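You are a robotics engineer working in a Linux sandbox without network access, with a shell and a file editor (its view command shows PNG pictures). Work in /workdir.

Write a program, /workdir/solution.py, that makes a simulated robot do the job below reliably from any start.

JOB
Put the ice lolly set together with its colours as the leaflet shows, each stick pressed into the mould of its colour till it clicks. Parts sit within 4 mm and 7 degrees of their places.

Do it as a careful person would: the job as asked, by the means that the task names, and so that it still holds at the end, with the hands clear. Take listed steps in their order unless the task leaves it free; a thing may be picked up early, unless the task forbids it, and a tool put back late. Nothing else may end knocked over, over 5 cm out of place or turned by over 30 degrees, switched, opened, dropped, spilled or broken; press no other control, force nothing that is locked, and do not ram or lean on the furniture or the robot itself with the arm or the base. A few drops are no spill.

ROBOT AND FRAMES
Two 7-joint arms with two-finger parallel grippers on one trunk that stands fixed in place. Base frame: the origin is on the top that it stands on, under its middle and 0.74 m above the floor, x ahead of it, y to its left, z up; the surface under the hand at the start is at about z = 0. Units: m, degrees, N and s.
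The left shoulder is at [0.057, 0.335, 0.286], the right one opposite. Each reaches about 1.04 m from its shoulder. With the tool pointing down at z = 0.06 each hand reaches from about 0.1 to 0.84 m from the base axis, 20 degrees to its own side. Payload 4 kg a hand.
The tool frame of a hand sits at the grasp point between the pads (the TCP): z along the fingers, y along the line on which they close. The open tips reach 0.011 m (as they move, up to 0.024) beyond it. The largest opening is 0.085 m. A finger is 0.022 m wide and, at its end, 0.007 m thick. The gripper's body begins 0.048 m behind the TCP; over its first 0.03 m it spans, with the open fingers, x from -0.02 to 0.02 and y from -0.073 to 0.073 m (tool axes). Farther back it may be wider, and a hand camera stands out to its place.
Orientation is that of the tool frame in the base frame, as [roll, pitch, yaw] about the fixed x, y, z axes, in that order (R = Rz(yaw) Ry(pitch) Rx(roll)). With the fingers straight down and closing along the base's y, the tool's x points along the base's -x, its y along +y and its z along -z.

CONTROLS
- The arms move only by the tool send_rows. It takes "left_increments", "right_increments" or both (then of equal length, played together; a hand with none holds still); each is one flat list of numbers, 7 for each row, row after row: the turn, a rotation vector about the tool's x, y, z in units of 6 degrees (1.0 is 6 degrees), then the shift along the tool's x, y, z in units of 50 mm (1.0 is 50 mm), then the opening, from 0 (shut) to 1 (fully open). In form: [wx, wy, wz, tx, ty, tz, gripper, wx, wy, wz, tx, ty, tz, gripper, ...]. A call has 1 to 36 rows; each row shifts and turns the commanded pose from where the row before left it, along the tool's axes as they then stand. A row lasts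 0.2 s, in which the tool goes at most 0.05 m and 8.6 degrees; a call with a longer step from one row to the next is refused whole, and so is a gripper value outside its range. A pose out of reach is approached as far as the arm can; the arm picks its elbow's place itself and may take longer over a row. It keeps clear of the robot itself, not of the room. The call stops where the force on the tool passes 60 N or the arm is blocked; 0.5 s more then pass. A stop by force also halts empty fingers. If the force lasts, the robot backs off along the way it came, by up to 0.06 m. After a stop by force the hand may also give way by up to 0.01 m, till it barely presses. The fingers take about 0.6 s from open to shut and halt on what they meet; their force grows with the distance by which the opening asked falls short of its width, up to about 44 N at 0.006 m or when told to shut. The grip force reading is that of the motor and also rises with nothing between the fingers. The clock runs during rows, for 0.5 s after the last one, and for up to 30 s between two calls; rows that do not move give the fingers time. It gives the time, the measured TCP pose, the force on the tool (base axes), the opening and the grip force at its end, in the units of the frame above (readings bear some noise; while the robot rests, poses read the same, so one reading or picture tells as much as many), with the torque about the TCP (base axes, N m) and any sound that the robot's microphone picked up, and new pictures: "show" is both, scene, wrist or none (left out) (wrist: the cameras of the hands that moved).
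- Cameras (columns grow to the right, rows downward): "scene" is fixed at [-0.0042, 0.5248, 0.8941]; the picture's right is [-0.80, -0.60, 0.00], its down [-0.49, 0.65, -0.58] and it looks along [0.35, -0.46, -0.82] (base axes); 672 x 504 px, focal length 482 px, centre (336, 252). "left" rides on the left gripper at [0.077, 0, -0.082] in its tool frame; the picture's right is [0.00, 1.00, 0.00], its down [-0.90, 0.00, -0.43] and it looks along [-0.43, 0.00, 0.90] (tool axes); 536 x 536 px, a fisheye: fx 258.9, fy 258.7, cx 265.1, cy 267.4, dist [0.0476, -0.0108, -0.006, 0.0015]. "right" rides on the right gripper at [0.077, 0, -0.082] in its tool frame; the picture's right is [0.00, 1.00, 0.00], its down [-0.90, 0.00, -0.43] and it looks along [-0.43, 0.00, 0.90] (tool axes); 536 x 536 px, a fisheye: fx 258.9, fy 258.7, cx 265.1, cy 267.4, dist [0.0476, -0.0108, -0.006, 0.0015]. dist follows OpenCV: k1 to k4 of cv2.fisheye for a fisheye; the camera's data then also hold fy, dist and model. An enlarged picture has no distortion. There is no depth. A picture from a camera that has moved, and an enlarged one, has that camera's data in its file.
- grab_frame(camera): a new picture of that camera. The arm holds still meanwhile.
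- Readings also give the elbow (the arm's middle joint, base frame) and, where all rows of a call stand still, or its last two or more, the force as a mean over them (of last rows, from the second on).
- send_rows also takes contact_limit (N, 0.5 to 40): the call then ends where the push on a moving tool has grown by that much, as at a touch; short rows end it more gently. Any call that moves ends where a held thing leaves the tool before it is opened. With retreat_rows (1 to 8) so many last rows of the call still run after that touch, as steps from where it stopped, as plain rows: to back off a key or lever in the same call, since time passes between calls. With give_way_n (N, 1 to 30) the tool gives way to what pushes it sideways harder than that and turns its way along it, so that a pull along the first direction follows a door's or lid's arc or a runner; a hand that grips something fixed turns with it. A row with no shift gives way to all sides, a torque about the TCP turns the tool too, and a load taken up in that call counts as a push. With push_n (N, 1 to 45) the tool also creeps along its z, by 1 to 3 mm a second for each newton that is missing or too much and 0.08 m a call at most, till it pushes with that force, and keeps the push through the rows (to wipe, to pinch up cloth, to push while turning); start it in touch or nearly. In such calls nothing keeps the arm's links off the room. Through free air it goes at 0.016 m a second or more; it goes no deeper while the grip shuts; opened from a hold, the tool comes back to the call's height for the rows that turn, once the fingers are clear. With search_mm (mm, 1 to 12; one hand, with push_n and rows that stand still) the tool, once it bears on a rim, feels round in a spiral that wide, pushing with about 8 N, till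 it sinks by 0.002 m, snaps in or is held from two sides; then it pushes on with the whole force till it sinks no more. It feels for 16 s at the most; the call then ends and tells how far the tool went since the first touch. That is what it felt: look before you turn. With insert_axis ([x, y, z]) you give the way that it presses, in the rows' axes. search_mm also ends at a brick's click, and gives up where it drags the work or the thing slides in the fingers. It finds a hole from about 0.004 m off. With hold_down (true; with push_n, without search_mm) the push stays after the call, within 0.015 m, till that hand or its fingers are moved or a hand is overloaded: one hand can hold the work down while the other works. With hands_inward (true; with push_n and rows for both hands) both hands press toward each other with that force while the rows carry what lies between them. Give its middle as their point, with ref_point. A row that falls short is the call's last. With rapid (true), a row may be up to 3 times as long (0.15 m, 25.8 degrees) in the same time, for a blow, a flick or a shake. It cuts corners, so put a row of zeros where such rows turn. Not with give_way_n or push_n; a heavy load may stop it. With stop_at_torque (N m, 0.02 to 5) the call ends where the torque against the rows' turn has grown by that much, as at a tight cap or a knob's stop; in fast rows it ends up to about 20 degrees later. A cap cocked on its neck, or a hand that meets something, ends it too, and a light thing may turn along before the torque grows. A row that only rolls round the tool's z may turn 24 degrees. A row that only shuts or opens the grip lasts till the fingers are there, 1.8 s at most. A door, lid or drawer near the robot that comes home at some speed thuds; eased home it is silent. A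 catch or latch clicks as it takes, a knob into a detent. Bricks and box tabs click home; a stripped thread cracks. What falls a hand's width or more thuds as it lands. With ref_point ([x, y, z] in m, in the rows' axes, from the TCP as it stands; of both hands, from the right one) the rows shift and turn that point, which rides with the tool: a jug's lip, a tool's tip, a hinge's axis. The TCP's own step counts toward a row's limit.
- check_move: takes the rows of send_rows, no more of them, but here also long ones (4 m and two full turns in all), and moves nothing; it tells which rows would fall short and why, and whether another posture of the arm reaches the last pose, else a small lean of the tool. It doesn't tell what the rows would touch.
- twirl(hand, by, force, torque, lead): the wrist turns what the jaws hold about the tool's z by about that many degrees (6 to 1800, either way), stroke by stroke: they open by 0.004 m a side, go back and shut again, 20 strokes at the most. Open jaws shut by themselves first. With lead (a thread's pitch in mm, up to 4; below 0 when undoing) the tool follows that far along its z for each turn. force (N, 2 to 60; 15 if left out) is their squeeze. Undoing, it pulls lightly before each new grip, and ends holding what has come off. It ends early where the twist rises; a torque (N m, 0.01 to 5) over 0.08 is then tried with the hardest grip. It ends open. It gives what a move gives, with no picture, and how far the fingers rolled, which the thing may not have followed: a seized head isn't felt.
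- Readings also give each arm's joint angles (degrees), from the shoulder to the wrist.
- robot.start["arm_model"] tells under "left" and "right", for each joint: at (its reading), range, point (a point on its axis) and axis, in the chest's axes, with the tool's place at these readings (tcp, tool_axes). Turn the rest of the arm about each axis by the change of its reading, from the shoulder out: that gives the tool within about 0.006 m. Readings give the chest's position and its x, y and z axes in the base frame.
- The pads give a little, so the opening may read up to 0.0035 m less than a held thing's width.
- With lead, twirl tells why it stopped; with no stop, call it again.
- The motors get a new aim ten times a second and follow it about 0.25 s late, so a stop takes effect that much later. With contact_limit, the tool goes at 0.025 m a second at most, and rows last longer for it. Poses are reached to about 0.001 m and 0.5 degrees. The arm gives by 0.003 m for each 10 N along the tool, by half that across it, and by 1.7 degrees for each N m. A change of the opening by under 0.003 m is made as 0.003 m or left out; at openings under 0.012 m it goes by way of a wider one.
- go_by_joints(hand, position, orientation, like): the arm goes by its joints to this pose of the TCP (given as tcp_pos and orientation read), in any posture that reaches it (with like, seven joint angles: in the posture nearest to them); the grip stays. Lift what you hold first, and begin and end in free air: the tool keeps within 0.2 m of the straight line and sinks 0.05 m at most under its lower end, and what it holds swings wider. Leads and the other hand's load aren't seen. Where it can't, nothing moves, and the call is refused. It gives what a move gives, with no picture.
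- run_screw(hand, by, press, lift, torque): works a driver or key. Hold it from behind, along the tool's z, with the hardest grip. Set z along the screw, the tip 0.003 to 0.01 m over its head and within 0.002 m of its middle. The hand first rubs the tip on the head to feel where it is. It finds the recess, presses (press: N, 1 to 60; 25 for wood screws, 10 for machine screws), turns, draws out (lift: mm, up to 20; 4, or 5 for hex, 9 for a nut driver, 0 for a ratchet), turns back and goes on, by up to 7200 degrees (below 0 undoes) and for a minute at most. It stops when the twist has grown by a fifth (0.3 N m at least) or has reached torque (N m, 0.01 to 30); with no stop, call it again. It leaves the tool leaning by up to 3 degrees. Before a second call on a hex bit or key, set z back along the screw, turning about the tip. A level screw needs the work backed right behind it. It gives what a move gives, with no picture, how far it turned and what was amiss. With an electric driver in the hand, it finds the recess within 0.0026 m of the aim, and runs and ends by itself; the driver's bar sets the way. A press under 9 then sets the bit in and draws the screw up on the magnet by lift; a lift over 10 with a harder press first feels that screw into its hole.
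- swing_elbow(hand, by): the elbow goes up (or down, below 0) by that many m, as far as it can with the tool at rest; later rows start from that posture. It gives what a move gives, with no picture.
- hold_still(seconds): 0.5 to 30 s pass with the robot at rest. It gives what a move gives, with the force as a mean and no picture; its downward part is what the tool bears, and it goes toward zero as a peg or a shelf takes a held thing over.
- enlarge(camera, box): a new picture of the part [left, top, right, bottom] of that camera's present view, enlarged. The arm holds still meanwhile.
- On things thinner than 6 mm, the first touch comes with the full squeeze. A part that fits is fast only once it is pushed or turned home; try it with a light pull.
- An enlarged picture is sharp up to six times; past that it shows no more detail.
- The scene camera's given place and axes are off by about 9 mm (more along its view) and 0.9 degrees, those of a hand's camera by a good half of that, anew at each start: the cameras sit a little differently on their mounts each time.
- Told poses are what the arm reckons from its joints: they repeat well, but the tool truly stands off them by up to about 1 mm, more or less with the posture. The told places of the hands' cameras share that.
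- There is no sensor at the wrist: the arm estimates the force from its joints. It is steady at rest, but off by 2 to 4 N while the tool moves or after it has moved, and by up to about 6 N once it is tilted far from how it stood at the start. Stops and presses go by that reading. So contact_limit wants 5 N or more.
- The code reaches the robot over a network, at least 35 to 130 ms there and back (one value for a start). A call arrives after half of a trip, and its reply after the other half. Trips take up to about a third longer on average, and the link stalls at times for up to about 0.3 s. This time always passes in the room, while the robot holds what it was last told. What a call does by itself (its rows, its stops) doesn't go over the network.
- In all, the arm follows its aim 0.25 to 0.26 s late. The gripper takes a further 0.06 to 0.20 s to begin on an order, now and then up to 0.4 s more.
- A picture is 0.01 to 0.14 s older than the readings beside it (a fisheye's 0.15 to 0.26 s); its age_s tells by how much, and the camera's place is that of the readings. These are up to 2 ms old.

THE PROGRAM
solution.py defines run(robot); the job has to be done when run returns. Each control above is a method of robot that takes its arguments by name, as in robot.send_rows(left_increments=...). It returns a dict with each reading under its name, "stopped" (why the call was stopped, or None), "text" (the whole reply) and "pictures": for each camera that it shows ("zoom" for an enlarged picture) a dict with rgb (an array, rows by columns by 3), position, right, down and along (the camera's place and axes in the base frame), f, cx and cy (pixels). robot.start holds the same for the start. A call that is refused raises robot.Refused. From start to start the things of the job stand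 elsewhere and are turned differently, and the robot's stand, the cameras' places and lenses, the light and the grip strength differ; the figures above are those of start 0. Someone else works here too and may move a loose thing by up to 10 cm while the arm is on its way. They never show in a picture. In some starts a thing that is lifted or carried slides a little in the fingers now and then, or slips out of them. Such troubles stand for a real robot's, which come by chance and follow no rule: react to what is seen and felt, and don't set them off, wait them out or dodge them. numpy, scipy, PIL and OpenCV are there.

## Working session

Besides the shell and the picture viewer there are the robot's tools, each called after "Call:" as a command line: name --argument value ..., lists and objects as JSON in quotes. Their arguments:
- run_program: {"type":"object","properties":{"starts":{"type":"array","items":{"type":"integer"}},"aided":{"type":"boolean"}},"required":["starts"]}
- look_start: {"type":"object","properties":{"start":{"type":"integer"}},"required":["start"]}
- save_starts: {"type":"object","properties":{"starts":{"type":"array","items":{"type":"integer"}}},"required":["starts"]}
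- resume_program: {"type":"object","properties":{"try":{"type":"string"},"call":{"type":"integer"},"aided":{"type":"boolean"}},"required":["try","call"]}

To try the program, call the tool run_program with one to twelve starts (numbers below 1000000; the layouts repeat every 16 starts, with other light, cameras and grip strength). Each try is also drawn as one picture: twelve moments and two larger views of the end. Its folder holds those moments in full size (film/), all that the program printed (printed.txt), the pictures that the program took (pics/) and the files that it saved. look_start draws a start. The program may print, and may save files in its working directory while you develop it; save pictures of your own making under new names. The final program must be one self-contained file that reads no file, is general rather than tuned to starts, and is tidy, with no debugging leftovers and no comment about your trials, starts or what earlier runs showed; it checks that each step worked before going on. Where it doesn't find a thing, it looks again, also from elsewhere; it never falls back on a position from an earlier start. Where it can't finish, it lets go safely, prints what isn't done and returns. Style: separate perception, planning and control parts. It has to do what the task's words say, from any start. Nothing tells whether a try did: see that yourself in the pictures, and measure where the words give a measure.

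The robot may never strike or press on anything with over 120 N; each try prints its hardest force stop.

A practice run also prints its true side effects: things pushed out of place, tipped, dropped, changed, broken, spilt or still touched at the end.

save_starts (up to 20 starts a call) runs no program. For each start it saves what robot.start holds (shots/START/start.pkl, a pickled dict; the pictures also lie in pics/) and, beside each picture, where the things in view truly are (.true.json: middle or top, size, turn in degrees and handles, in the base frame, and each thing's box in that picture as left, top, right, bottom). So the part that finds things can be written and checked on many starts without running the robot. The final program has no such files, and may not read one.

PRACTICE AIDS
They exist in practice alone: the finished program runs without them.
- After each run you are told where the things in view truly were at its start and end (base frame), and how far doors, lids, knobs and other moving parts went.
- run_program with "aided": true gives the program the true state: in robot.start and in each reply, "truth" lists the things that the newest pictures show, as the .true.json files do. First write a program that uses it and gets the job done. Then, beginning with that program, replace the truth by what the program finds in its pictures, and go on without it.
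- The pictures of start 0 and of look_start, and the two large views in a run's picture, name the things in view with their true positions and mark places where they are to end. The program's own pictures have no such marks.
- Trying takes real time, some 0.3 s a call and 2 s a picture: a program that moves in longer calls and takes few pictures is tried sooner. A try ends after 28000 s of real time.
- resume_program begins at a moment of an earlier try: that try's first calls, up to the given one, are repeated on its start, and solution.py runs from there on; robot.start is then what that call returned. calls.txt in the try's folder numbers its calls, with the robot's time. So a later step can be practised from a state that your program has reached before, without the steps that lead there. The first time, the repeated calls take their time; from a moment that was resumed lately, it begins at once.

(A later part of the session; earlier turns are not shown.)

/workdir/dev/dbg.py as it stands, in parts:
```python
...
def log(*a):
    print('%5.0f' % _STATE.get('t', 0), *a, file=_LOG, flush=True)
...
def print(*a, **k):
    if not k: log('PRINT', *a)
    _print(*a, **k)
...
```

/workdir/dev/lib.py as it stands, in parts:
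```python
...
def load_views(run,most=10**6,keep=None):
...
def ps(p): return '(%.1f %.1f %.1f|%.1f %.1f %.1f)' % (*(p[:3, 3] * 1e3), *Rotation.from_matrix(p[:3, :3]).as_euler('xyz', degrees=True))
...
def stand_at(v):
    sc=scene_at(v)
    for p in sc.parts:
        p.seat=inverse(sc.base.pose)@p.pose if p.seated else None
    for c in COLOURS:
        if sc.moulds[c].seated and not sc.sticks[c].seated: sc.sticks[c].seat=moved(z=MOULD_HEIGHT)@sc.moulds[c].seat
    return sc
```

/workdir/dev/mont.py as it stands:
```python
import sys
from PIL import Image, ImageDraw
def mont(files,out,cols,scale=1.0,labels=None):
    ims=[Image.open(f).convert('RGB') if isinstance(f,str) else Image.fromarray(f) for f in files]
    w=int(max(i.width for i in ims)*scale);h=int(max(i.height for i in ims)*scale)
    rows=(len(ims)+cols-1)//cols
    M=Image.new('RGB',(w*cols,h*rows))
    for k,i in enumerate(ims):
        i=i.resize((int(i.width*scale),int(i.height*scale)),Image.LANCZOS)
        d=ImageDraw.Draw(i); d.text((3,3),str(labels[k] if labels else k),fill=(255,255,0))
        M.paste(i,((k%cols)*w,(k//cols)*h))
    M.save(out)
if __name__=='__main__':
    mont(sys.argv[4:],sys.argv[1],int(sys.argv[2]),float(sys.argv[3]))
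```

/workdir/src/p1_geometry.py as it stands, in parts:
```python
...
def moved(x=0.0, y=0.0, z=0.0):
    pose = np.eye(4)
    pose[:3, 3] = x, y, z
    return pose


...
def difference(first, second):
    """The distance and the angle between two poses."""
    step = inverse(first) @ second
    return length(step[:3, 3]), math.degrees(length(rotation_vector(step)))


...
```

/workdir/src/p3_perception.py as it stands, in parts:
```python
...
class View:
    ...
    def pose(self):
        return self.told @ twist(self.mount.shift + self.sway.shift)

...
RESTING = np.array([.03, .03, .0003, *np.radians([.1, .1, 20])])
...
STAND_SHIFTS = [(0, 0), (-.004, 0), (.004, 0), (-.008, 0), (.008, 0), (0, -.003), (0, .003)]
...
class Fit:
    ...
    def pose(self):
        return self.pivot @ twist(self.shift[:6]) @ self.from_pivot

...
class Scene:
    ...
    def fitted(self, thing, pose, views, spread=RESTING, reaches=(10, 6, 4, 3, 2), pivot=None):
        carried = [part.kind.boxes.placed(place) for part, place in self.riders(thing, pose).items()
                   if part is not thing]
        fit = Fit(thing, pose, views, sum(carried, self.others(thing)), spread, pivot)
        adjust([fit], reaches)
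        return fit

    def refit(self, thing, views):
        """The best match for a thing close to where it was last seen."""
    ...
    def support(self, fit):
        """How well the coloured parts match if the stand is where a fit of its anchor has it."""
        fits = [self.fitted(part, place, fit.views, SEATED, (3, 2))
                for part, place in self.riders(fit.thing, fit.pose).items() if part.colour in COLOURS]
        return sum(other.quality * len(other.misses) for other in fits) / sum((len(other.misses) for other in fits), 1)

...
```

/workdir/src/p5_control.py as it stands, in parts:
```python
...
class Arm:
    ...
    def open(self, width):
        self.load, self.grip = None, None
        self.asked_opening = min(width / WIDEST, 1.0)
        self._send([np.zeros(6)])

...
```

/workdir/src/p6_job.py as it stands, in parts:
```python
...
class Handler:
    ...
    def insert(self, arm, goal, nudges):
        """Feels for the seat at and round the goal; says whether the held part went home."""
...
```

```bash
cd /workdir && cp -r src bak/ctx12_b && cat > /tmp/tf.py <<'E'
import sys,re;sys.path.insert(0,'/workdir/dev')
from lib import *
for run in sys.argv[1:]:
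    txt=open(f'/workdir/runs/{run}/log.txt').read()
    L=[(m.group(1),int(m.group(2)),float(m.group(3))) for m in re.finditer(r'refit (base|rack) v(\d+) q(\S+)',txt)]
    L=[l for l in L if .8<=l[2]<.9][:22]
    want={n+k for _,n,_ in L for k in (-1,0)}
    V=load_views(run,max(want),keep=lambda n,d:n in want);n_same=0
    for name,n,q in L:
        sc=stand_at(V[n]);a=sc.anchor
        if a.name!=name or not a.seated: continue
        views=[V[n-1],V[n]] if V[n].grain>1.05 else [V[n]]
        t=time.time();fit=sc.refit(a,views)
        near=[sc.fitted(a,a.pose@moved(*o),views,RESTING,(4,3,2,2)) for o in STAND_SHIFTS]
        best=max([fit,*near],key=lambda f:f.quality+sc.support(f))
        d=difference(best.pose,fit.pose)[0]*1e3
        if d>1: print(run,name,n,'q%.2f->%.2f'%(fit.quality,best.quality),'d%.1f'%d,ps(fit.pose),ps(best.pose),'prior',ps(a.pose))
        else: n_same+=1
    print(run,'same',n_same,'%.1fs'%(time.time()-t),flush=True)
E
(OMP_NUM_THREADS=1 timeout 560 python /tmp/tf.py 032_start1005 030_start1001 030_start1002 027_start80 027_start76 > /tmp/a.txt 2>&1 &) ; OMP_NUM_THREADS=1 timeout 560 python /tmp/tf.py 030_start1003 030_start1004 027_start70 027_start72 027_start84 2>&1 | tail -40; sleep 10; cat /tmp/a.txt
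```

```text
030_start1003 rack 370 q0.66->0.82 d2.6 (220.6 22.2 50.7|-0.0 -0.0 -176.7) (220.1 24.7 50.8|-0.0 0.0 -177.2) prior (218.9 24.3 50.7|0.0 0.0 -177.3)
030_start1003 same 17 1.0s
030_start1004 rack 184 q0.81->0.80 d1.3 (360.7 -111.0 50.8|0.0 -0.1 -52.0) (361.6 -110.1 50.5|-0.0 -0.0 -51.8) prior (361.4 -110.0 50.7|0.0 0.0 -52.0)
030_start1004 same 19 2.1s
027_start70 rack 99 q0.79->0.85 d1.7 (399.0 -54.8 50.8|0.0 0.1 -88.8) (400.7 -54.8 50.6|-0.1 -0.1 -88.9) prior (400.6 -55.2 50.7|0.0 0.0 -88.8)
027_start70 same 16 0.9s
027_start72 base 30 q0.82->0.86 d2.3 (276.1 -230.3 -0.1|-0.0 -0.0 -176.6) (278.4 -230.2 0.1|-0.0 -0.0 -176.6) prior (276.0 -230.2 0.0|0.0 0.0 -176.5)
027_start72 base 32 q0.85->0.89 d2.2 (276.3 -230.5 0.2|-0.0 -0.1 -176.6) (278.5 -230.4 0.7|-0.0 -0.0 -176.5) prior (276.1 -230.3 0.0|0.0 0.0 -176.6)
027_start72 rack 90 q0.81->0.75 d1.2 (276.3 -229.5 50.6|0.0 0.0 -176.6) (276.2 -230.7 50.4|-0.0 -0.0 -176.8) prior (276.3 -230.8 50.7|0.0 0.0 -176.6)
027_start72 same 17 2.1s
027_start84 rack 110 q0.80->0.76 d1.1 (304.5 -79.6 50.1|0.0 0.1 -2.6) (305.5 -79.6 50.2|0.0 -0.0 -2.6) prior (304.7 -79.5 50.7|0.0 0.0 -2.7)
027_start84 same 11 2.2s
032_start1005 base 43 q0.80->0.84 d3.7 (276.6 57.0 -0.5|0.1 0.0 -86.8) (280.3 57.0 -0.4|-0.1 0.0 -86.9) prior (281.4 57.3 0.0|0.0 0.0 -87.2)
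032_start1005 base 51 q0.83->0.85 d2.8 (282.9 56.1 -0.0|0.1 0.0 -87.0) (282.7 58.7 0.5|0.1 0.1 -86.9) prior (282.3 56.2 0.0|0.0 0.0 -86.8)
032_start1005 base 58 q0.72->0.87 d1.6 (281.7 57.3 0.1|0.0 -0.0 -86.9) (281.9 55.7 0.0|0.0 0.0 -86.9) prior (282.1 56.3 0.0|0.0 0.0 -87.0)
032_start1005 same 2 0.2s
030_start1001 base 77 q0.82->0.84 d2.3 (285.0 104.6 -0.0|-0.0 0.0 -97.5) (285.3 106.9 0.1|0.0 -0.0 -97.5) prior (285.2 103.6 0.0|0.0 0.0 -97.4)
030_start1001 same 20 1.9s
030_start1002 rack 207 q0.61->0.89 d4.3 (228.3 181.0 50.5|0.0 -0.1 -98.3) (232.6 180.3 50.5|0.0 -0.1 -98.4) prior (231.3 180.5 50.7|0.0 0.0 -98.5)
030_start1002 same 18 1.0s
027_start80 rack 102 q0.86->0.77 d1.2 (317.5 125.6 50.5|0.0 0.1 -105.7) (318.6 125.2 50.3|-0.0 0.0 -105.7) prior (318.3 124.9 50.7|0.0 0.0 -105.3)
027_start80 same 13 1.8s
027_start76 same 17 0.9s
```

```bash
cd /workdir && python dev/build.py && wc -l solution.py && awk 'length>120' solution.py | wc -l && grep -n -i -E "dbg|truth|pickle|open\(|imwrite|start [0-9]|trial|earlier run|TODO" solution.py | head; python -m pyflakes solution.py 2>&1 | head; cat dev/build.py
```

```text
2185 lines
2185 solution.py
0
1653:    def open(self, width):
1770:                    arm.open(WIDEST)
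1878:        arm.open(grip.opening)
1885:        arm.open(grip.opening)
1917:        taker.open(grip.opening)
1929:        giver.open(giver.width + HANDOVER_SLACK)
2007:        arm.open(arm.width + RELEASE_SLACK)
python3.13: No module named pyflakes
import glob,sys
s=''.join(open(f).read() for f in sorted(glob.glob('/workdir/src/p*.py')))
for extra in sys.argv[1:]: s+='\n\n'+open(f'/workdir/dev/{extra}.py').read()
open('/workdir/solution.py','w').write(s)
compile(s,'solution.py','exec');print(len(s.splitlines()),'lines')
```

Call:
run_program --starts '[78,82,83,85,86,87,88,89,90,91,92,93]' --aided false

```text
start 78: the program ran to its end; ended at 1282 s after 852 calls; force stops 0; side effects: none; picture: runs/033_start78/film.png
truly, at the start (base frame, m): lolly stand base middle [0.25, 0.122, 0.008], turned -8.0 degrees; stand end middle [0.284, 0.309, 0.028], turned -99.0 degrees; stand end middle [0.472, 0.181, 0.028], turned 147.0 degrees; mould rack middle [0.227, -0.253, 0.014], turned 79.0 degrees; red lolly mould middle [0.493, 0.31, 0.04], turned 47.0 degrees; orange lolly mould middle [0.199, 0.337, 0.04], turned -66.0 degrees; yellow lolly mould middle [0.383, 0.269, 0.04], turned 135.0 degrees; green lolly mould middle [0.298, 0.391, 0.04], turned 20.0 degrees; blue lolly mould middle [0.558, 0.188, 0.04], turned -93.0 degrees; purple lolly mould middle [0.538, 0.413, 0.04], turned -125.0 degrees; red lolly stick middle [0.573, -0.191, 0.018], turned 35.0 degrees; orange lolly stick middle [0.562, -0.123, 0.018], turned 14.0 degrees; yellow lolly stick middle [0.37, -0.059, 0.018], turned 105.0 degrees; green lolly stick middle [0.463, -0.355, 0.018], turned 116.0 degrees; blue lolly stick middle [0.556, -0.303, 0.018], turned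 1.0 degrees; purple lolly stick middle [0.469, 0.058, 0.018], turned 137.0 degrees
truly, at the end (base frame, m): lolly stand base middle [0.249, 0.122, 0.008], turned -8.0 degrees; stand end middle [0.138, 0.137, 0.033], turned -7.0 degrees; stand end middle [0.361, 0.107, 0.033], turned 172.0 degrees; mould rack middle [0.249, 0.122, 0.065], turned 172.0 degrees; red lolly mould middle [0.311, 0.079, 0.045], turned -8.0 degrees; orange lolly mould middle [0.245, 0.088, 0.045], turned -8.0 degrees; yellow lolly mould middle [0.178, 0.098, 0.045], turned -8.0 degrees; green lolly mould middle [0.319, 0.146, 0.045], turned -8.0 degrees; blue lolly mould middle [0.255, 0.155, 0.045], turned 172.0 degrees; purple lolly mould middle [0.187, 0.163, 0.045], turned 172.0 degrees; red lolly stick middle [0.311, 0.08, 0.075], turned 172.0 degrees; orange lolly stick middle [0.245, 0.089, 0.075], turned -8.0 degrees; yellow lolly stick middle [0.178, 0.098, 0.075], turned 172.0 degrees; green lolly stick middle [0.319, 0.146, 0.075], turned 172.0 degrees; blue lolly stick middle [0.255, 0.155, 0.075], turned 172.0 degrees; purple lolly stick middle [0.187, 0.163, 0.075], turned 172.0 degrees
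Looking everything over: the yellow mould slipped out of the right hand.
Looking everything over: the yellow mould slipped out of the left hand.
Looking everything over: the orange stick slipped out of the left hand.
The set is put together.

start 82: the program ran to its end; ended at 980 s after 684 calls; force stops 0; side effects: none; picture: runs/033_start82/film.png
truly, at the start (base frame, m): lolly stand base middle [0.311, 0.02, 0.008], turned -90.0 degrees; stand end middle [0.339, 0.327, 0.028], turned 132.0 degrees; stand end middle [0.537, 0.043, 0.028], turned 52.0 degrees; mould rack middle [0.254, -0.257, 0.014], turned 18.0 degrees; red lolly mould middle [0.156, 0.092, 0.04], turned 117.0 degrees; orange lolly mould middle [0.424, 0.367, 0.04], turned -5.0 degrees; yellow lolly mould middle [0.462, 0.091, 0.04], turned 99.0 degrees; green lolly mould middle [0.556, 0.15, 0.04], turned 142.0 degrees; blue lolly mould middle [0.59, -0.068, 0.04], turned -89.0 degrees; purple lolly mould middle [0.453, 0.313, 0.04], turned 81.0 degrees; red lolly stick middle [0.571, -0.278, 0.018], turned 130.0 degrees; orange lolly stick middle [0.593, -0.385, 0.018], turned -41.0 degrees; yellow lolly stick middle [0.58, -0.163, 0.018], turned -166.0 degrees; green lolly stick middle [0.437, -0.06, 0.018], turned -139.0 degrees; blue lolly stick middle [0.394, -0.407, 0.018], turned 124.0 degrees; purple lolly stick middle [0.441, -0.255, 0.052], turned -90.0 degrees
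truly, at the end (base frame, m): lolly stand base middle [0.311, 0.02, 0.008], turned -90.0 degrees; stand end middle [0.312, -0.092, 0.033], turned 91.0 degrees; mould rack middle [0.311, 0.021, 0.065], turned -90.0 degrees; red lolly mould middle [0.344, 0.087, 0.045], turned 91.0 degrees; orange lolly mould middle [0.344, 0.022, 0.045], turned -89.0 degrees; yellow lolly mould middle [0.346, -0.047, 0.046], turned 90.0 degrees; green lolly mould middle [0.277, 0.087, 0.045], turned 91.0 degrees; blue lolly mould middle [0.277, 0.019, 0.045], turned -90.0 degrees; purple lolly mould middle [0.28, -0.045, 0.045], turned 90.0 degrees; red lolly stick middle [0.344, 0.087, 0.075], turned 90.0 degrees; orange lolly stick middle [0.344, 0.022, 0.075], turned 90.0 degrees; yellow lolly stick middle [0.346, -0.045, 0.076], turned -89.0 degrees; green lolly stick middle [0.277, 0.087, 0.075], turned 90.0 degrees; blue lolly stick middle [0.277, 0.019, 0.075], turned 90.0 degrees; purple lolly stick middle [0.28, -0.045, 0.075], turned -89.0 degrees
The set is put together.

start 83: the program ran to its end; ended at 1116 s after 735 calls; force stops 0; side effects: none; picture: runs/033_start83/film.png
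truly, at the start (base frame, m): lolly stand base middle [0.319, 0.091, 0.008], turned -85.0 degrees; stand end middle [0.468, 0.206, 0.028], turned 122.0 degrees; stand end middle [0.47, 0.092, 0.028], turned 148.0 degrees; mould rack middle [0.266, -0.225, 0.014], turned 72.0 degrees; red lolly mould middle [0.249, 0.349, 0.04], turned -112.0 degrees; orange lolly mould middle [0.461, 0.354, 0.04], turned 180.0 degrees; yellow lolly mould middle [0.473, -0.006, 0.04], turned -30.0 degrees; green lolly mould middle [0.528, 0.394, 0.04], turned 22.0 degrees; blue lolly mould middle [0.367, 0.305, 0.04], turned -3.0 degrees; purple lolly mould middle [0.399, 0.42, 0.04], turned 45.0 degrees; red lolly stick middle [0.418, -0.374, 0.018], turned -166.0 degrees; orange lolly stick middle [0.57, -0.085, 0.018], turned 174.0 degrees; yellow lolly stick middle [0.701, -0.214, 0.018], turned -90.0 degrees; green lolly stick middle [0.571, -0.227, 0.018], turned -20.0 degrees; blue lolly stick middle [0.531, -0.34, 0.018], turned 78.0 degrees; purple lolly stick middle [0.573, 0.151, 0.018], turned -151.0 degrees
truly, at the end (base frame, m): lolly stand base middle [0.319, 0.091, 0.008], turned -85.0 degrees; stand end middle [0.308, 0.203, 0.033], turned 95.0 degrees; stand end middle [0.33, -0.02, 0.033], turned 96.0 degrees; mould rack middle [0.319, 0.091, 0.065], turned 96.0 degrees; red lolly mould middle [0.345, 0.16, 0.045], turned -85.0 degrees; orange lolly mould middle [0.352, 0.095, 0.045], turned 95.0 degrees; yellow lolly mould middle [0.359, 0.029, 0.045], turned -85.0 degrees; green lolly mould middle [0.28, 0.153, 0.045], turned -84.0 degrees; blue lolly mould middle [0.286, 0.088, 0.045], turned -85.0 degrees; purple lolly mould middle [0.292, 0.023,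 0.045], turned -85.0 degrees; red lolly stick middle [0.345, 0.16, 0.075], turned 96.0 degrees; orange lolly stick middle [0.352, 0.095, 0.075], turned 96.0 degrees; yellow lolly stick middle [0.359, 0.029, 0.075], turned 95.0 degrees; green lolly stick middle [0.28, 0.153, 0.075], turned 95.0 degrees; blue lolly stick middle [0.286, 0.088, 0.075], turned 95.0 degrees; purple lolly stick middle [0.292, 0.023, 0.075], turned -84.0 degrees
The set is put together.

start 85: the program ran to its end; ended at 1300 s after 811 calls; force stops 0; side effects: none; picture: runs/033_start85/film.png
truly, at the start (base frame, m): lolly stand base middle [0.299, 0.196, 0.008], turned 6.0 degrees; stand end middle [0.49, 0.185, 0.028], turned 166.0 degrees; stand end middle [0.551, 0.32, 0.028], turned 55.0 degrees; mould rack middle [0.18, -0.106, 0.014], turned 121.0 degrees; red lolly mould middle [0.44, 0.472, 0.04], turned -164.0 degrees; orange lolly mould middle [0.277, 0.357, 0.04], turned 80.0 degrees; yellow lolly mould middle [0.383, 0.313, 0.04], turned 14.0 degrees; green lolly mould middle [0.465, 0.588, 0.04], turned -5.0 degrees; blue lolly mould middle [0.376, 0.406, 0.04], turned -26.0 degrees; purple lolly mould middle [0.563, 0.201, 0.04], turned -142.0 degrees; red lolly stick middle [0.519, -0.233, 0.018], turned -33.0 degrees; orange lolly stick middle [0.533, 0.064, 0.018], turned -74.0 degrees; yellow lolly stick middle [0.401, 0.061, 0.018], turned -147.0 degrees; green lolly stick middle [0.405, -0.043, 0.05], turned -91.0 degrees; blue lolly stick middle [0.615, -0.06, 0.018], turned 106.0 degrees; purple lolly stick middle [0.441, -0.105, 0.052], turned -90.0 degrees
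truly, at the end (base frame, m): lolly stand base middle [0.299, 0.196, 0.008], turned 6.0 degrees; stand end middle [0.188, 0.185, 0.033], turned -174.0 degrees; stand end middle [0.411, 0.208, 0.033], turned 6.0 degrees; mould rack middle [0.3, 0.196, 0.065], turned -174.0 degrees; red lolly mould middle [0.369, 0.17, 0.045], turned -174.0 degrees; orange lolly mould middle [0.304, 0.162, 0.045], turned 6.0 degrees; yellow lolly mould middle [0.239, 0.157, 0.045], turned 6.0 degrees; green lolly mould middle [0.364, 0.235, 0.045], turned -174.0 degrees; blue lolly mould middle [0.298, 0.228, 0.045], turned 6.0 degrees; purple lolly mould middle [0.23, 0.222, 0.045], turned 6.0 degrees; red lolly stick middle [0.369, 0.17, 0.075], turned -174.0 degrees; orange lolly stick middle [0.304, 0.163, 0.075], turned -174.0 degrees; yellow lolly stick middle [0.239, 0.157, 0.075], turned -174.0 degrees; green lolly stick middle [0.364, 0.235, 0.075], turned 6.0 degrees; blue lolly stick middle [0.298, 0.228, 0.075], turned -174.0 degrees; purple lolly stick middle [0.23, 0.222, 0.075], turned 6.0 degrees
Looking everything over: the rack slipped out of the left hand.
Looking everything over: the yellow stick slipped out of the right hand.
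Looking everything over: the blue stick slipped out of the left hand.
The set is put together.

start 86: the program ran to its end; ended at 1121 s after 738 calls; force stops 0; side effects: none; picture: runs/033_start86/film.png
truly, at the start (base frame, m): lolly stand base middle [0.399, -0.055, 0.008], turned 91.0 degrees; stand end middle [0.142, -0.027, 0.028], turned 33.0 degrees; stand end middle [0.231, -0.112, 0.028], turned -144.0 degrees; mould rack middle [0.569, -0.156, 0.014], turned -74.0 degrees; red lolly mould middle [0.184, 0.167, 0.04], turned 135.0 degrees; orange lolly mould middle [0.244, 0.039, 0.04], turned 95.0 degrees; yellow lolly mould middle [0.366, 0.188, 0.04], turned -128.0 degrees; green lolly mould middle [0.048, 0.15, 0.04], turned -166.0 degrees; blue lolly mould middle [0.186, 0.066, 0.04], turned 0.0 degrees; purple lolly mould middle [0.015, 0.206, 0.04], turned 166.0 degrees; red lolly stick middle [0.624, 0.228, 0.018], turned 84.0 degrees; orange lolly stick middle [0.691, 0.339, 0.018], turned -159.0 degrees; yellow lolly stick middle [0.34, 0.009, 0.023], turned 101.0 degrees; green lolly stick middle [0.468, 0.148, 0.018], turned -63.0 degrees; blue lolly stick middle [0.787, -0.146, 0.018], turned 115.0 degrees; purple lolly stick middle [0.799, 0.161, 0.018], turned -8.0 degrees
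truly, at the end (base frame, m): lolly stand base middle [0.399, -0.055, 0.008], turned 91.0 degrees; stand end middle [0.397, 0.057, 0.033], turned 91.0 degrees; stand end middle [0.402, -0.167, 0.033], turned -89.0 degrees; mould rack middle [0.4, -0.054, 0.065], turned -89.0 degrees; red lolly mould middle [0.431, 0.013, 0.045], turned 91.0 degrees; orange lolly mould middle [0.433, -0.053, 0.045], turned 91.0 degrees; yellow lolly mould middle [0.434, -0.119, 0.045], turned 91.0 degrees; green lolly mould middle [0.367, 0.01, 0.045], turned 91.0 degrees; blue lolly mould middle [0.367, -0.055, 0.045], turned -89.0 degrees; purple lolly mould middle [0.37, -0.12, 0.045], turned 91.0 degrees; red lolly stick middle [0.431, 0.013, 0.075], turned 92.0 degrees; orange lolly stick middle [0.433, -0.053, 0.075], turned 91.0 degrees; yellow lolly stick middle [0.434, -0.119, 0.075], turned 91.0 degrees; green lolly stick middle [0.367, 0.01, 0.075], turned 93.0 degrees; blue lolly stick middle [0.367, -0.055, 0.075], turned 93.0 degrees; purple lolly stick middle [0.37, -0.12, 0.075], turned 91.0 degrees
The set is put together.

start 87: the program ran to its end; ended at 1229 s after 808 calls; force stops 0; side effects: none; picture: runs/033_start87/film.png
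truly, at the start (base frame, m): lolly stand base middle [0.252, 0.237, 0.008], turned -1.0 degrees; stand end middle [0.456, 0.27, 0.028], turned -29.0 degrees; stand end middle [0.304, 0.069, 0.028], turned 19.0 degrees; mould rack middle [0.197, -0.149, 0.014], turned -98.0 degrees; red lolly mould middle [0.319, 0.497, 0.04], turned 6.0 degrees; orange lolly mould middle [0.578, 0.376, 0.04], turned -6.0 degrees; yellow lolly mould middle [0.497, 0.373, 0.04], turned 155.0 degrees; green lolly mould middle [0.547, 0.557, 0.04], turned 115.0 degrees; blue lolly mould middle [0.282, 0.373, 0.04], turned -66.0 degrees; purple lolly mould middle [0.38, 0.395, 0.04], turned 97.0 degrees; red lolly stick middle [0.335, -0.21, 0.018], turned -92.0 degrees; orange lolly stick middle [0.551, 0.068, 0.018], turned 30.0 degrees; yellow lolly stick middle [0.385, -0.065, 0.018], turned -26.0 degrees; green lolly stick middle [0.594, -0.206, 0.018], turned -124.0 degrees; blue lolly stick middle [0.574, 0.186, 0.018], turned 172.0 degrees; purple lolly stick middle [0.403, 0.068, 0.018], turned -99.0 degrees
truly, at the end (base frame, m): lolly stand base middle [0.252, 0.238, 0.008], turned -1.0 degrees; stand end middle [0.364, 0.237, 0.033], turned -1.0 degrees; stand end middle [0.14, 0.241, 0.033], turned 179.0 degrees; mould rack middle [0.253, 0.239, 0.065], turned 179.0 degrees; red lolly mould middle [0.317, 0.204, 0.045], turned -1.0 degrees; orange lolly mould middle [0.252, 0.206, 0.045], turned 179.0 degrees; yellow lolly mould middle [0.185, 0.208, 0.045], turned 179.0 degrees; green lolly mould middle [0.32, 0.271, 0.045], turned -1.0 degrees; blue lolly mould middle [0.253, 0.272, 0.045], turned -2.0 degrees; purple lolly mould middle [0.188, 0.273, 0.045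], turned 178.0 degrees; red lolly stick middle [0.317, 0.204, 0.075], turned 179.0 degrees; orange lolly stick middle [0.252, 0.206, 0.075], turned 179.0 degrees; yellow lolly stick middle [0.185, 0.208, 0.075], turned 179.0 degrees; green lolly stick middle [0.32, 0.271, 0.075], turned 178.0 degrees; blue lolly stick middle [0.253, 0.272, 0.075], turned 179.0 degrees; purple lolly stick middle [0.188, 0.273, 0.075], turned 178.0 degrees
The set is put together.

start 88: the program ran to its end; ended at 1155 s after 738 calls; force stops 0; side effects: none; picture: runs/033_start88/film.png
truly, at the start (base frame, m): lolly stand base middle [0.278, -0.23, 0.008], turned -176.0 degrees; stand end middle [0.345, -0.058, 0.028], turned 4.0 degrees; stand end middle [0.336, -0.366, 0.028], turned 154.0 degrees; mould rack middle [0.238, -0.574, 0.014], turned -8.0 degrees; red lolly mould middle [0.521, -0.025, 0.04], turned -167.0 degrees; orange lolly mould middle [0.265, -0.062, 0.04], turned -149.0 degrees; yellow lolly mould middle [0.58, 0.118, 0.04], turned 61.0 degrees; green lolly mould middle [0.455, 0.137, 0.04], turned -25.0 degrees; blue lolly mould middle [0.497, -0.097, 0.04], turned 106.0 degrees; purple lolly mould middle [0.334, 0.081, 0.04], turned -6.0 degrees; red lolly stick middle [0.551, -0.673, 0.016], turned 48.0 degrees; orange lolly stick middle [0.651, -0.578, 0.018], turned -168.0 degrees; yellow lolly stick middle [0.587, -0.319, 0.018], turned -41.0 degrees; green lolly stick middle [0.491, -0.231, 0.018], turned 18.0 degrees; blue lolly stick middle [0.578, -0.456, 0.018], turned -103.0 degrees; purple lolly stick middle [0.472, -0.356, 0.018], turned -92.0 degrees
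truly, at the end (base frame, m): lolly stand base middle [0.278, -0.23, 0.008], turned -176.0 degrees; stand end middle [0.39, -0.224, 0.033], turned -176.0 degrees; stand end middle [0.167, -0.238, 0.033], turned -176.0 degrees; mould rack middle [0.278, -0.231, 0.065], turned 4.0 degrees; red lolly mould middle [0.346, -0.261, 0.045], turned -176.0 degrees; orange lolly mould middle [0.279, -0.264, 0.045], turned -176.0 degrees; yellow lolly mould middle [0.213, -0.269, 0.045], turned 4.0 degrees; green lolly mould middle [0.34, -0.193, 0.045], turned 4.0 degrees; blue lolly mould middle [0.275, -0.199, 0.045], turned 4.0 degrees; purple lolly mould middle [0.209, -0.202, 0.045], turned 4.0 degrees; red lolly stick middle [0.346, -0.261, 0.075], turned 4.0 degrees; orange lolly stick middle [0.279, -0.264, 0.075], turned 4.0 degrees; yellow lolly stick middle [0.213, -0.269, 0.075], turned 4.0 degrees; green lolly stick middle [0.34, -0.193, 0.075], turned 4.0 degrees; blue lolly stick middle [0.275, -0.199, 0.075], turned 3.0 degrees; purple lolly stick middle [0.209, -0.202, 0.075], turned 4.0 degrees
Trying again: the left hand missed the red stick.
Trying again: the left hand missed the blue stick.
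The set is put together.

start 89: the program ran to its end; ended at 1046 s after 684 calls; force stops 0; side effects: none; picture: runs/033_start89/film.png
truly, at the start (base frame, m): lolly stand base middle [0.274, 0.106, 0.008], turned -95.0 degrees; stand end middle [0.414, 0.082, 0.028], turned 10.0 degrees; stand end middle [0.477, 0.026, 0.028], turned 148.0 degrees; mould rack middle [0.27, -0.168, 0.014], turned -92.0 degrees; red lolly mould middle [0.424, 0.222, 0.04], turned 91.0 degrees; orange lolly mould middle [0.325, 0.452, 0.04], turned -114.0 degrees; yellow lolly mould middle [0.347, 0.281, 0.04], turned 150.0 degrees; green lolly mould middle [0.304, 0.348, 0.04], turned -30.0 degrees; blue lolly mould middle [0.236, 0.342, 0.04], turned -42.0 degrees; purple lolly mould middle [0.45, 0.551, 0.04], turned -162.0 degrees; red lolly stick middle [0.516, -0.112, 0.018], turned -139.0 degrees; orange lolly stick middle [0.509, -0.3, 0.018], turned 112.0 degrees; yellow lolly stick middle [0.516, 0.228, 0.018], turned 75.0 degrees; green lolly stick middle [0.543, -0.213, 0.018], turned 179.0 degrees; blue lolly stick middle [0.12, -0.08, 0.018], turned 94.0 degrees; purple lolly stick middle [0.392, -0.313, 0.018], turned -81.0 degrees
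truly, at the end (base frame, m): lolly stand base middle [0.274, 0.106, 0.008], turned -95.0 degrees; stand end middle [0.284, 0.218, 0.033], turned 85.0 degrees; stand end middle [0.265, -0.006, 0.033], turned 85.0 degrees; mould rack middle [0.275, 0.106, 0.065], turned -95.0 degrees; red lolly mould middle [0.314, 0.168, 0.045], turned 85.0 degrees; orange lolly mould middle [0.306, 0.102, 0.045], turned -95.0 degrees; yellow lolly mould middle [0.301, 0.038, 0.045], turned 85.0 degrees; green lolly mould middle [0.247, 0.174, 0.045], turned -95.0 degrees; blue lolly mould middle [0.241, 0.11, 0.045], turned -95.0 degrees; purple lolly mould middle [0.236, 0.042, 0.045], turned 85.0 degrees; red lolly stick middle [0.314, 0.168, 0.075], turned 83.0 degrees; orange lolly stick middle [0.307, 0.102, 0.075], turned 85.0 degrees; yellow lolly stick middle [0.301, 0.038, 0.075], turned 84.0 degrees; green lolly stick middle [0.247, 0.174, 0.075], turned 84.0 degrees; blue lolly stick middle [0.241, 0.11, 0.075], turned -96.0 degrees; purple lolly stick middle [0.236, 0.042, 0.075], turned -96.0 degrees
The set is put together.

start 90: the program ran to its end; ended at 1076 s after 728 calls; force stops 0; side effects: none; picture: runs/033_start90/film.png
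truly, at the start (base frame, m): lolly stand base middle [0.228, 0.18, 0.008], turned -98.0 degrees; stand end middle [0.459, 0.366, 0.028], turned 145.0 degrees; stand end middle [0.343, 0.084, 0.028], turned 7.0 degrees; mould rack middle [0.195, -0.133, 0.014], turned 120.0 degrees; red lolly mould middle [0.365, 0.527, 0.04], turned 68.0 degrees; orange lolly mould middle [0.476, 0.543, 0.04], turned 175.0 degrees; yellow lolly mould middle [0.358, 0.243, 0.04], turned 102.0 degrees; green lolly mould middle [0.523, 0.462, 0.04], turned -19.0 degrees; blue lolly mould middle [0.565, 0.275, 0.04], turned 71.0 degrees; purple lolly mould middle [0.482, 0.218, 0.04], turned 104.0 degrees; red lolly stick middle [0.562, -0.073, 0.018], turned 159.0 degrees; orange lolly stick middle [0.405, -0.23, 0.018], turned -117.0 degrees; yellow lolly stick middle [0.508, -0.242, 0.018], turned 130.0 degrees; green lolly stick middle [0.425, 0.048, 0.018], turned 7.0 degrees; blue lolly stick middle [0.545, 0.067, 0.018], turned 74.0 degrees; purple lolly stick middle [0.663, -0.157, 0.018], turned 95.0 degrees
truly, at the end (base frame, m): lolly stand base middle [0.228, 0.18, 0.008], turned -98.0 degrees; stand end middle [0.244, 0.291, 0.033], turned 82.0 degrees; mould rack middle [0.229, 0.18, 0.065], turned 82.0 degrees; red lolly mould middle [0.27, 0.242, 0.045], turned -98.0 degrees; orange lolly mould middle [0.262, 0.175, 0.045], turned 82.0 degrees; yellow lolly mould middle [0.252, 0.11, 0.045], turned 82.0 degrees; green lolly mould middle [0.206, 0.251, 0.045], turned -98.0 degrees; blue lolly mould middle [0.197, 0.186, 0.045], turned 83.0 degrees; purple lolly mould middle [0.188, 0.119, 0.045], turned 82.0 degrees; red lolly stick middle [0.27, 0.242, 0.075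], turned 82.0 degrees; orange lolly stick middle [0.262, 0.175, 0.075], turned 82.0 degrees; yellow lolly stick middle [0.252, 0.11, 0.075], turned 82.0 degrees; green lolly stick middle [0.206, 0.251, 0.075], turned -98.0 degrees; blue lolly stick middle [0.197, 0.186, 0.075], turned -98.0 degrees; purple lolly stick middle [0.188, 0.119, 0.075], turned 83.0 degrees
Looking everything over: the first end slipped out of the right hand.
Trying again: the red mould cannot go in as it is held.
The set is put together.

start 91: the program ran to its end; ended at 1195 s after 753 calls; force stops 0; side effects: none; picture: runs/033_start91/film.png
truly, at the start (base frame, m): lolly stand base middle [0.22, 0.025, 0.008], turned 3.0 degrees; stand end middle [0.342, 0.362, 0.028], turned 65.0 degrees; stand end middle [0.404, 0.146, 0.028], turned 175.0 degrees; mould rack middle [0.178, -0.189, 0.014], turned -4.0 degrees; red lolly mould middle [0.513, 0.305, 0.04], turned -67.0 degrees; orange lolly mould middle [0.463, 0.411, 0.04], turned -88.0 degrees; yellow lolly mould middle [0.166, 0.133, 0.04], turned 23.0 degrees; green lolly mould middle [0.372, 0.237, 0.04], turned 54.0 degrees; blue lolly mould middle [0.456, 0.297, 0.04], turned -90.0 degrees; purple lolly mould middle [0.482, 0.224, 0.04], turned -58.0 degrees; red lolly stick middle [0.45, -0.082, 0.018], turned 118.0 degrees; orange lolly stick middle [0.579, -0.292, 0.018], turned -42.0 degrees; yellow lolly stick middle [0.528, -0.068, 0.018], turned -6.0 degrees; green lolly stick middle [0.388, -0.067, 0.018], turned 79.0 degrees; blue lolly stick middle [0.524, -0.256, 0.018], turned -172.0 degrees; purple lolly stick middle [0.51, -0.143, 0.018], turned -128.0 degrees
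truly, at the end (base frame, m): lolly stand base middle [0.22, 0.025, 0.008], turned 3.0 degrees; stand end middle [0.109, 0.019, 0.033], turned -177.0 degrees; stand end middle [0.332, 0.031, 0.033], turned -177.0 degrees; mould rack middle [0.22, 0.024, 0.065], turned 3.0 degrees; red lolly mould middle [0.289, -0.004, 0.045], turned -177.0 degrees; orange lolly mould middle [0.222, -0.008, 0.045], turned -178.0 degrees; yellow lolly mould middle [0.155, -0.011, 0.045], turned 3.0 degrees; green lolly mould middle [0.285, 0.062, 0.045], turned 3.0 degrees; blue lolly mould middle [0.219, 0.058, 0.045], turned -177.0 degrees; purple lolly mould middle [0.152, 0.053, 0.045], turned -177.0 degrees; red lolly stick middle [0.289, -0.004, 0.075], turned 4.0 degrees; orange lolly stick middle [0.222, -0.008, 0.075], turned 3.0 degrees; yellow lolly stick middle [0.155, -0.011, 0.076], turned 3.0 degrees; green lolly stick middle [0.285, 0.062, 0.075], turned -177.0 degrees; blue lolly stick middle [0.219, 0.058, 0.075], turned 3.0 degrees; purple lolly stick middle [0.152, 0.053, 0.075], turned 3.0 degrees
The set is put together.

start 92: the program ran to its end; ended at 1165 s after 711 calls; force stops 0; side effects: none; picture: runs/033_start92/film.png
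truly, at the start (base frame, m): lolly stand base middle [0.364, -0.109, 0.008], turned 128.0 degrees; stand end middle [0.169, 0.244, 0.028], turned -65.0 degrees; stand end middle [0.148, 0.094, 0.028], turned 175.0 degrees; mould rack middle [0.668, -0.148, 0.014], turned -113.0 degrees; red lolly mould middle [0.096, -0.068, 0.04], turned -143.0 degrees; orange lolly mould middle [-0.035, 0.187, 0.04], turned 96.0 degrees; yellow lolly mould middle [0.4, 0.071, 0.04], turned -174.0 degrees; green lolly mould middle [0.088, 0.104, 0.04], turned -138.0 degrees; blue lolly mould middle [0.044, 0.214, 0.04], turned -170.0 degrees; purple lolly mould middle [0.19, -0.049, 0.04], turned 121.0 degrees; red lolly stick middle [0.793, 0.077, 0.018], turned -37.0 degrees; orange lolly stick middle [0.612, 0.234, 0.018], turned -104.0 degrees; yellow lolly stick middle [0.334, 0.211, 0.018], turned -142.0 degrees; green lolly stick middle [0.736, 0.304, 0.018], turned -178.0 degrees; blue lolly stick middle [0.487, 0.175, 0.018], turned -146.0 degrees; purple lolly stick middle [0.567, 0.04, 0.018], turned -96.0 degrees
truly, at the end (base frame, m): lolly stand base middle [0.363, -0.109, 0.008], turned 128.0 degrees; stand end middle [0.295, -0.02, 0.033], turned -52.0 degrees; stand end middle [0.432, -0.196, 0.033], turned -52.0 degrees; mould rack middle [0.364, -0.107, 0.065], turned -52.0 degrees; red lolly mould middle [0.349, -0.035, 0.045], turned -52.0 degrees; orange lolly mould middle [0.389, -0.087, 0.045], turned -52.0 degrees; yellow lolly mould middle [0.43, -0.139, 0.045], turned 128.0 degrees; green lolly mould middle [0.297, -0.075, 0.045], turned 128.0 degrees; blue lolly mould middle [0.337, -0.129, 0.045], turned -52.0 degrees; purple lolly mould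 middle [0.379, -0.18, 0.045], turned 128.0 degrees; red lolly stick middle [0.349, -0.035, 0.075], turned -51.0 degrees; orange lolly stick middle [0.389, -0.087, 0.075], turned 128.0 degrees; yellow lolly stick middle [0.43, -0.139, 0.075], turned 128.0 degrees; green lolly stick middle [0.297, -0.075, 0.075], turned 128.0 degrees; blue lolly stick middle [0.338, -0.129, 0.075], turned 127.0 degrees; purple lolly stick middle [0.379, -0.18, 0.075], turned 128.0 degrees
The set is put together.

start 93: the program ran to its end; ended at 1061 s after 670 calls; force stops 0; side effects: none; picture: runs/033_start93/film.png
truly, at the start (base frame, m): lolly stand base middle [0.283, 0.059, 0.008], turned -87.0 degrees; stand end middle [0.629, 0.378, 0.028], turned -177.0 degrees; stand end middle [0.532, -0.023, 0.028], turned -177.0 degrees; mould rack middle [0.209, -0.259, 0.014], turned -89.0 degrees; red lolly mould middle [0.454, 0.328, 0.04], turned -23.0 degrees; orange lolly mould middle [0.42, 0.427, 0.04], turned -52.0 degrees; yellow lolly mould middle [0.343, 0.267, 0.04], turned -97.0 degrees; green lolly mould middle [0.581, 0.499, 0.04], turned 18.0 degrees; blue lolly mould middle [0.412, 0.506, 0.04], turned 31.0 degrees; purple lolly mould middle [0.54, 0.283, 0.04], turned -89.0 degrees; red lolly stick middle [0.499, -0.277, 0.052], turned -90.0 degrees; orange lolly stick middle [0.584, -0.32, 0.018], turned 44.0 degrees; yellow lolly stick middle [0.573, -0.205, 0.018], turned 12.0 degrees; green lolly stick middle [0.435, 0.208, 0.018], turned 64.0 degrees; blue lolly stick middle [0.421, -0.01, 0.018], turned -104.0 degrees; purple lolly stick middle [0.336, -0.269, 0.018], turned -42.0 degrees
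truly, at the end (base frame, m): lolly stand base middle [0.283, 0.059, 0.008], turned -87.0 degrees; stand end middle [0.278, 0.171, 0.033], turned 92.0 degrees; stand end middle [0.289, -0.053, 0.033], turned 92.0 degrees; mould rack middle [0.283, 0.06, 0.065], turned -88.0 degrees; red lolly mould middle [0.313, 0.128, 0.045], turned -87.0 degrees; orange lolly mould middle [0.315, 0.06, 0.045], turned -88.0 degrees; yellow lolly mould middle [0.318, -0.004, 0.045], turned -88.0 degrees; green lolly mould middle [0.248, 0.124, 0.045], turned -87.0 degrees; blue lolly mould middle [0.25, 0.059, 0.045], turned -87.0 degrees; purple lolly mould middle [0.253, -0.006, 0.045], turned -88.0 degrees; red lolly stick middle [0.313, 0.128, 0.075], turned -87.0 degrees; orange lolly stick middle [0.315, 0.06, 0.075], turned 92.0 degrees; yellow lolly stick middle [0.318, -0.004, 0.075], turned 93.0 degrees; green lolly stick middle [0.248, 0.124, 0.075], turned -88.0 degrees; blue lolly stick middle [0.25, 0.059, 0.075], turned -87.0 degrees; purple lolly stick middle [0.253, -0.006, 0.075], turned -88.0 degrees
The set is put together.
```

View /workdir/runs/033_start82/film.png

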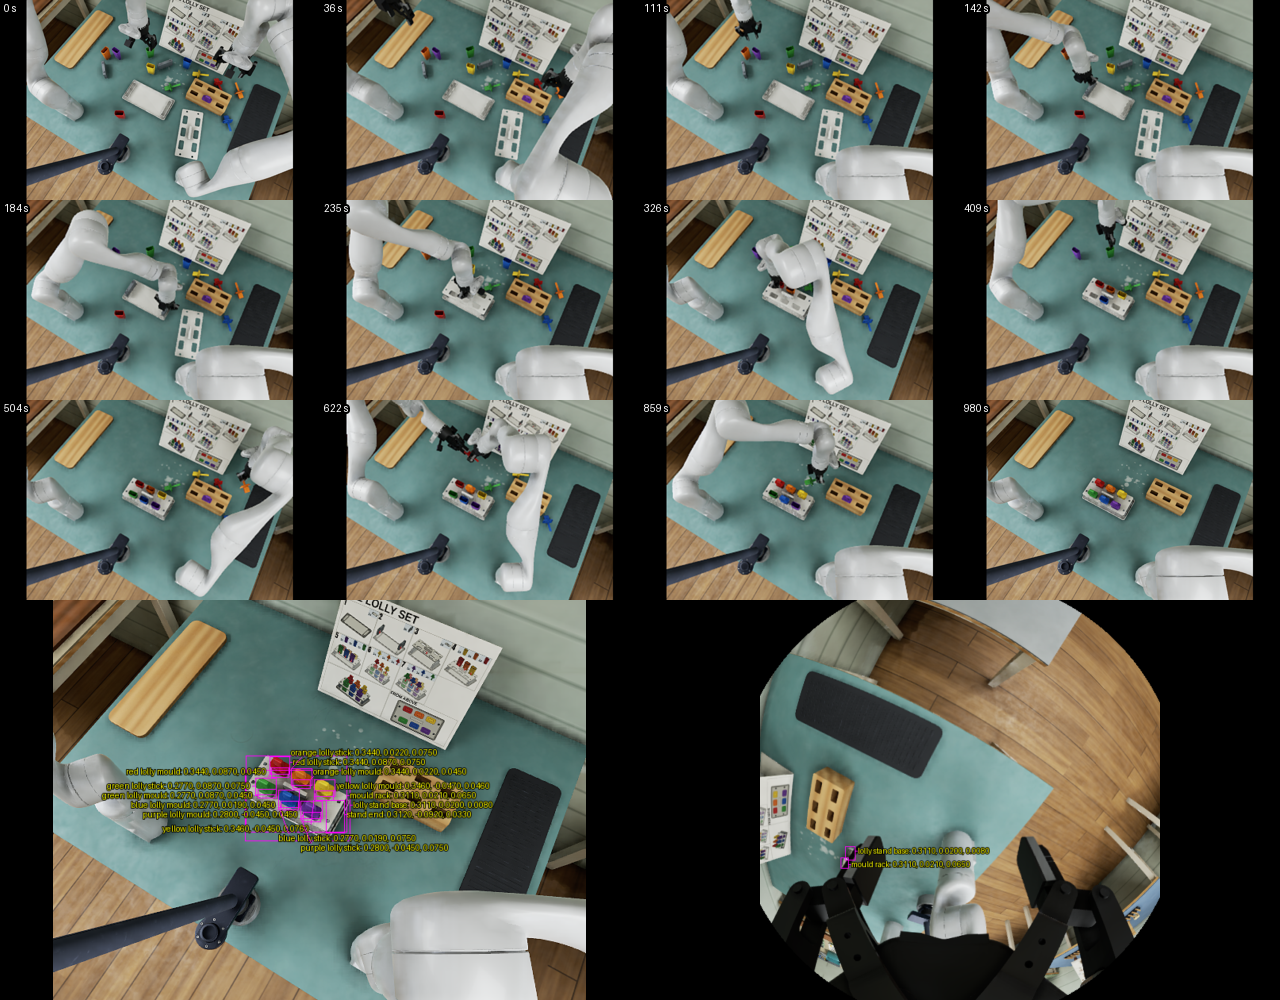

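View /workdir/runs/033_start90/film.png

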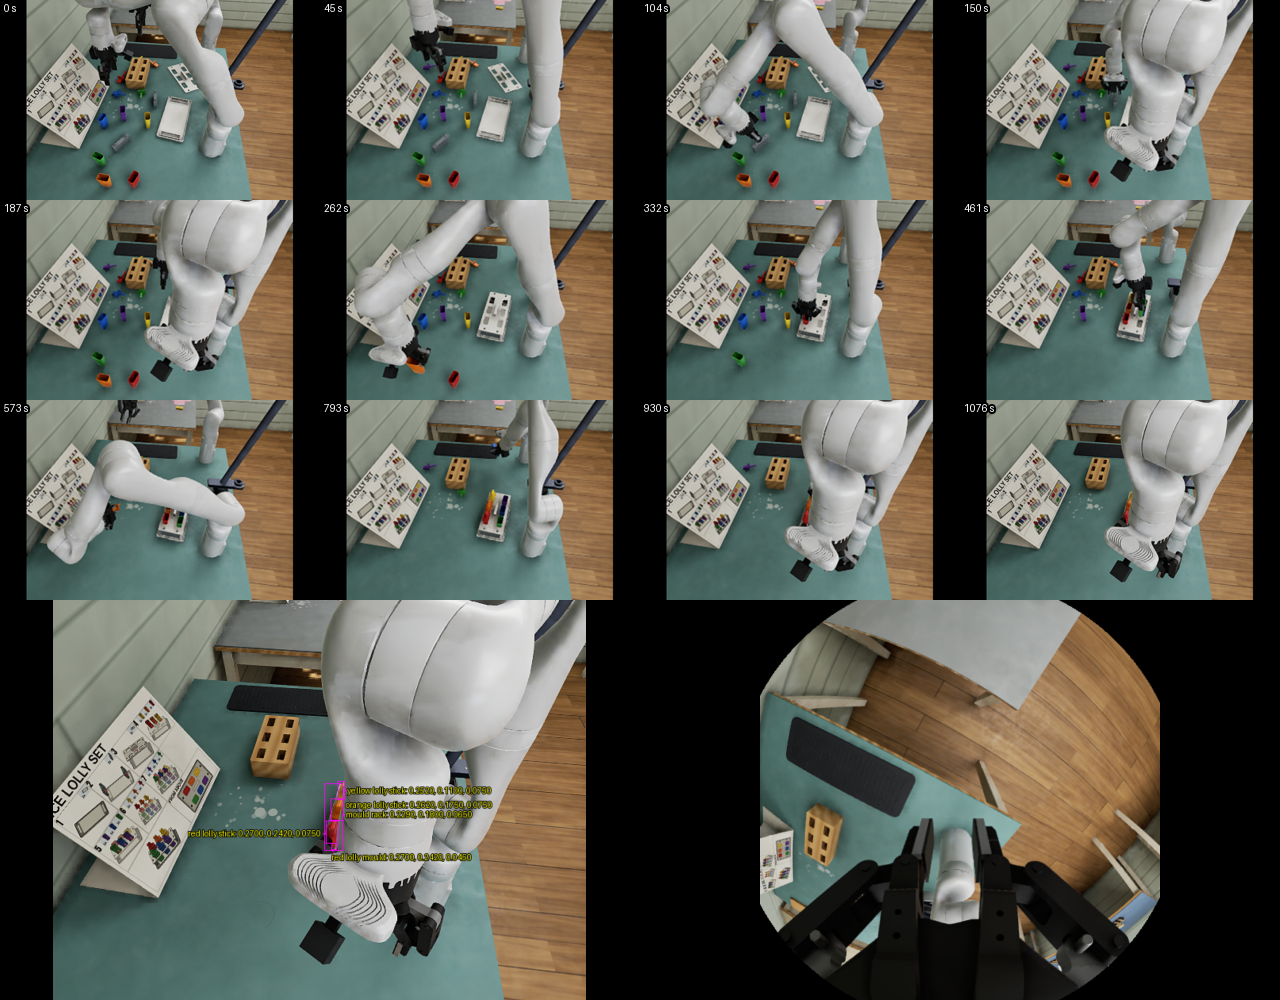

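```bash
cd /workdir && ls runs/033_start82 runs/033_start82/film && ls runs/033_start82/pics | tail -8 && cat runs/033_start90/printed.txt; cp solution.py bak/solution_033.py
```

```text
runs/033_start82:
calls.txt
film
film.png
pics
printed.txt
solution.py

runs/033_start82/film:
00_0s.png
01_36s.png
02_111s.png
03_142s.png
04_184s.png
05_235s.png
06_326s.png
07_409s.png
08_504s.png
09_622s.png
10_859s.png
11_980s.png
723_zoom.json
723_zoom.png
726_right.json
726_right.png
728_right.json
728_right.png
730_right.json
730_right.png
Looking everything over: the first end slipped out of the right hand.
Trying again: the red mould cannot go in as it is held.
The set is put together.
```

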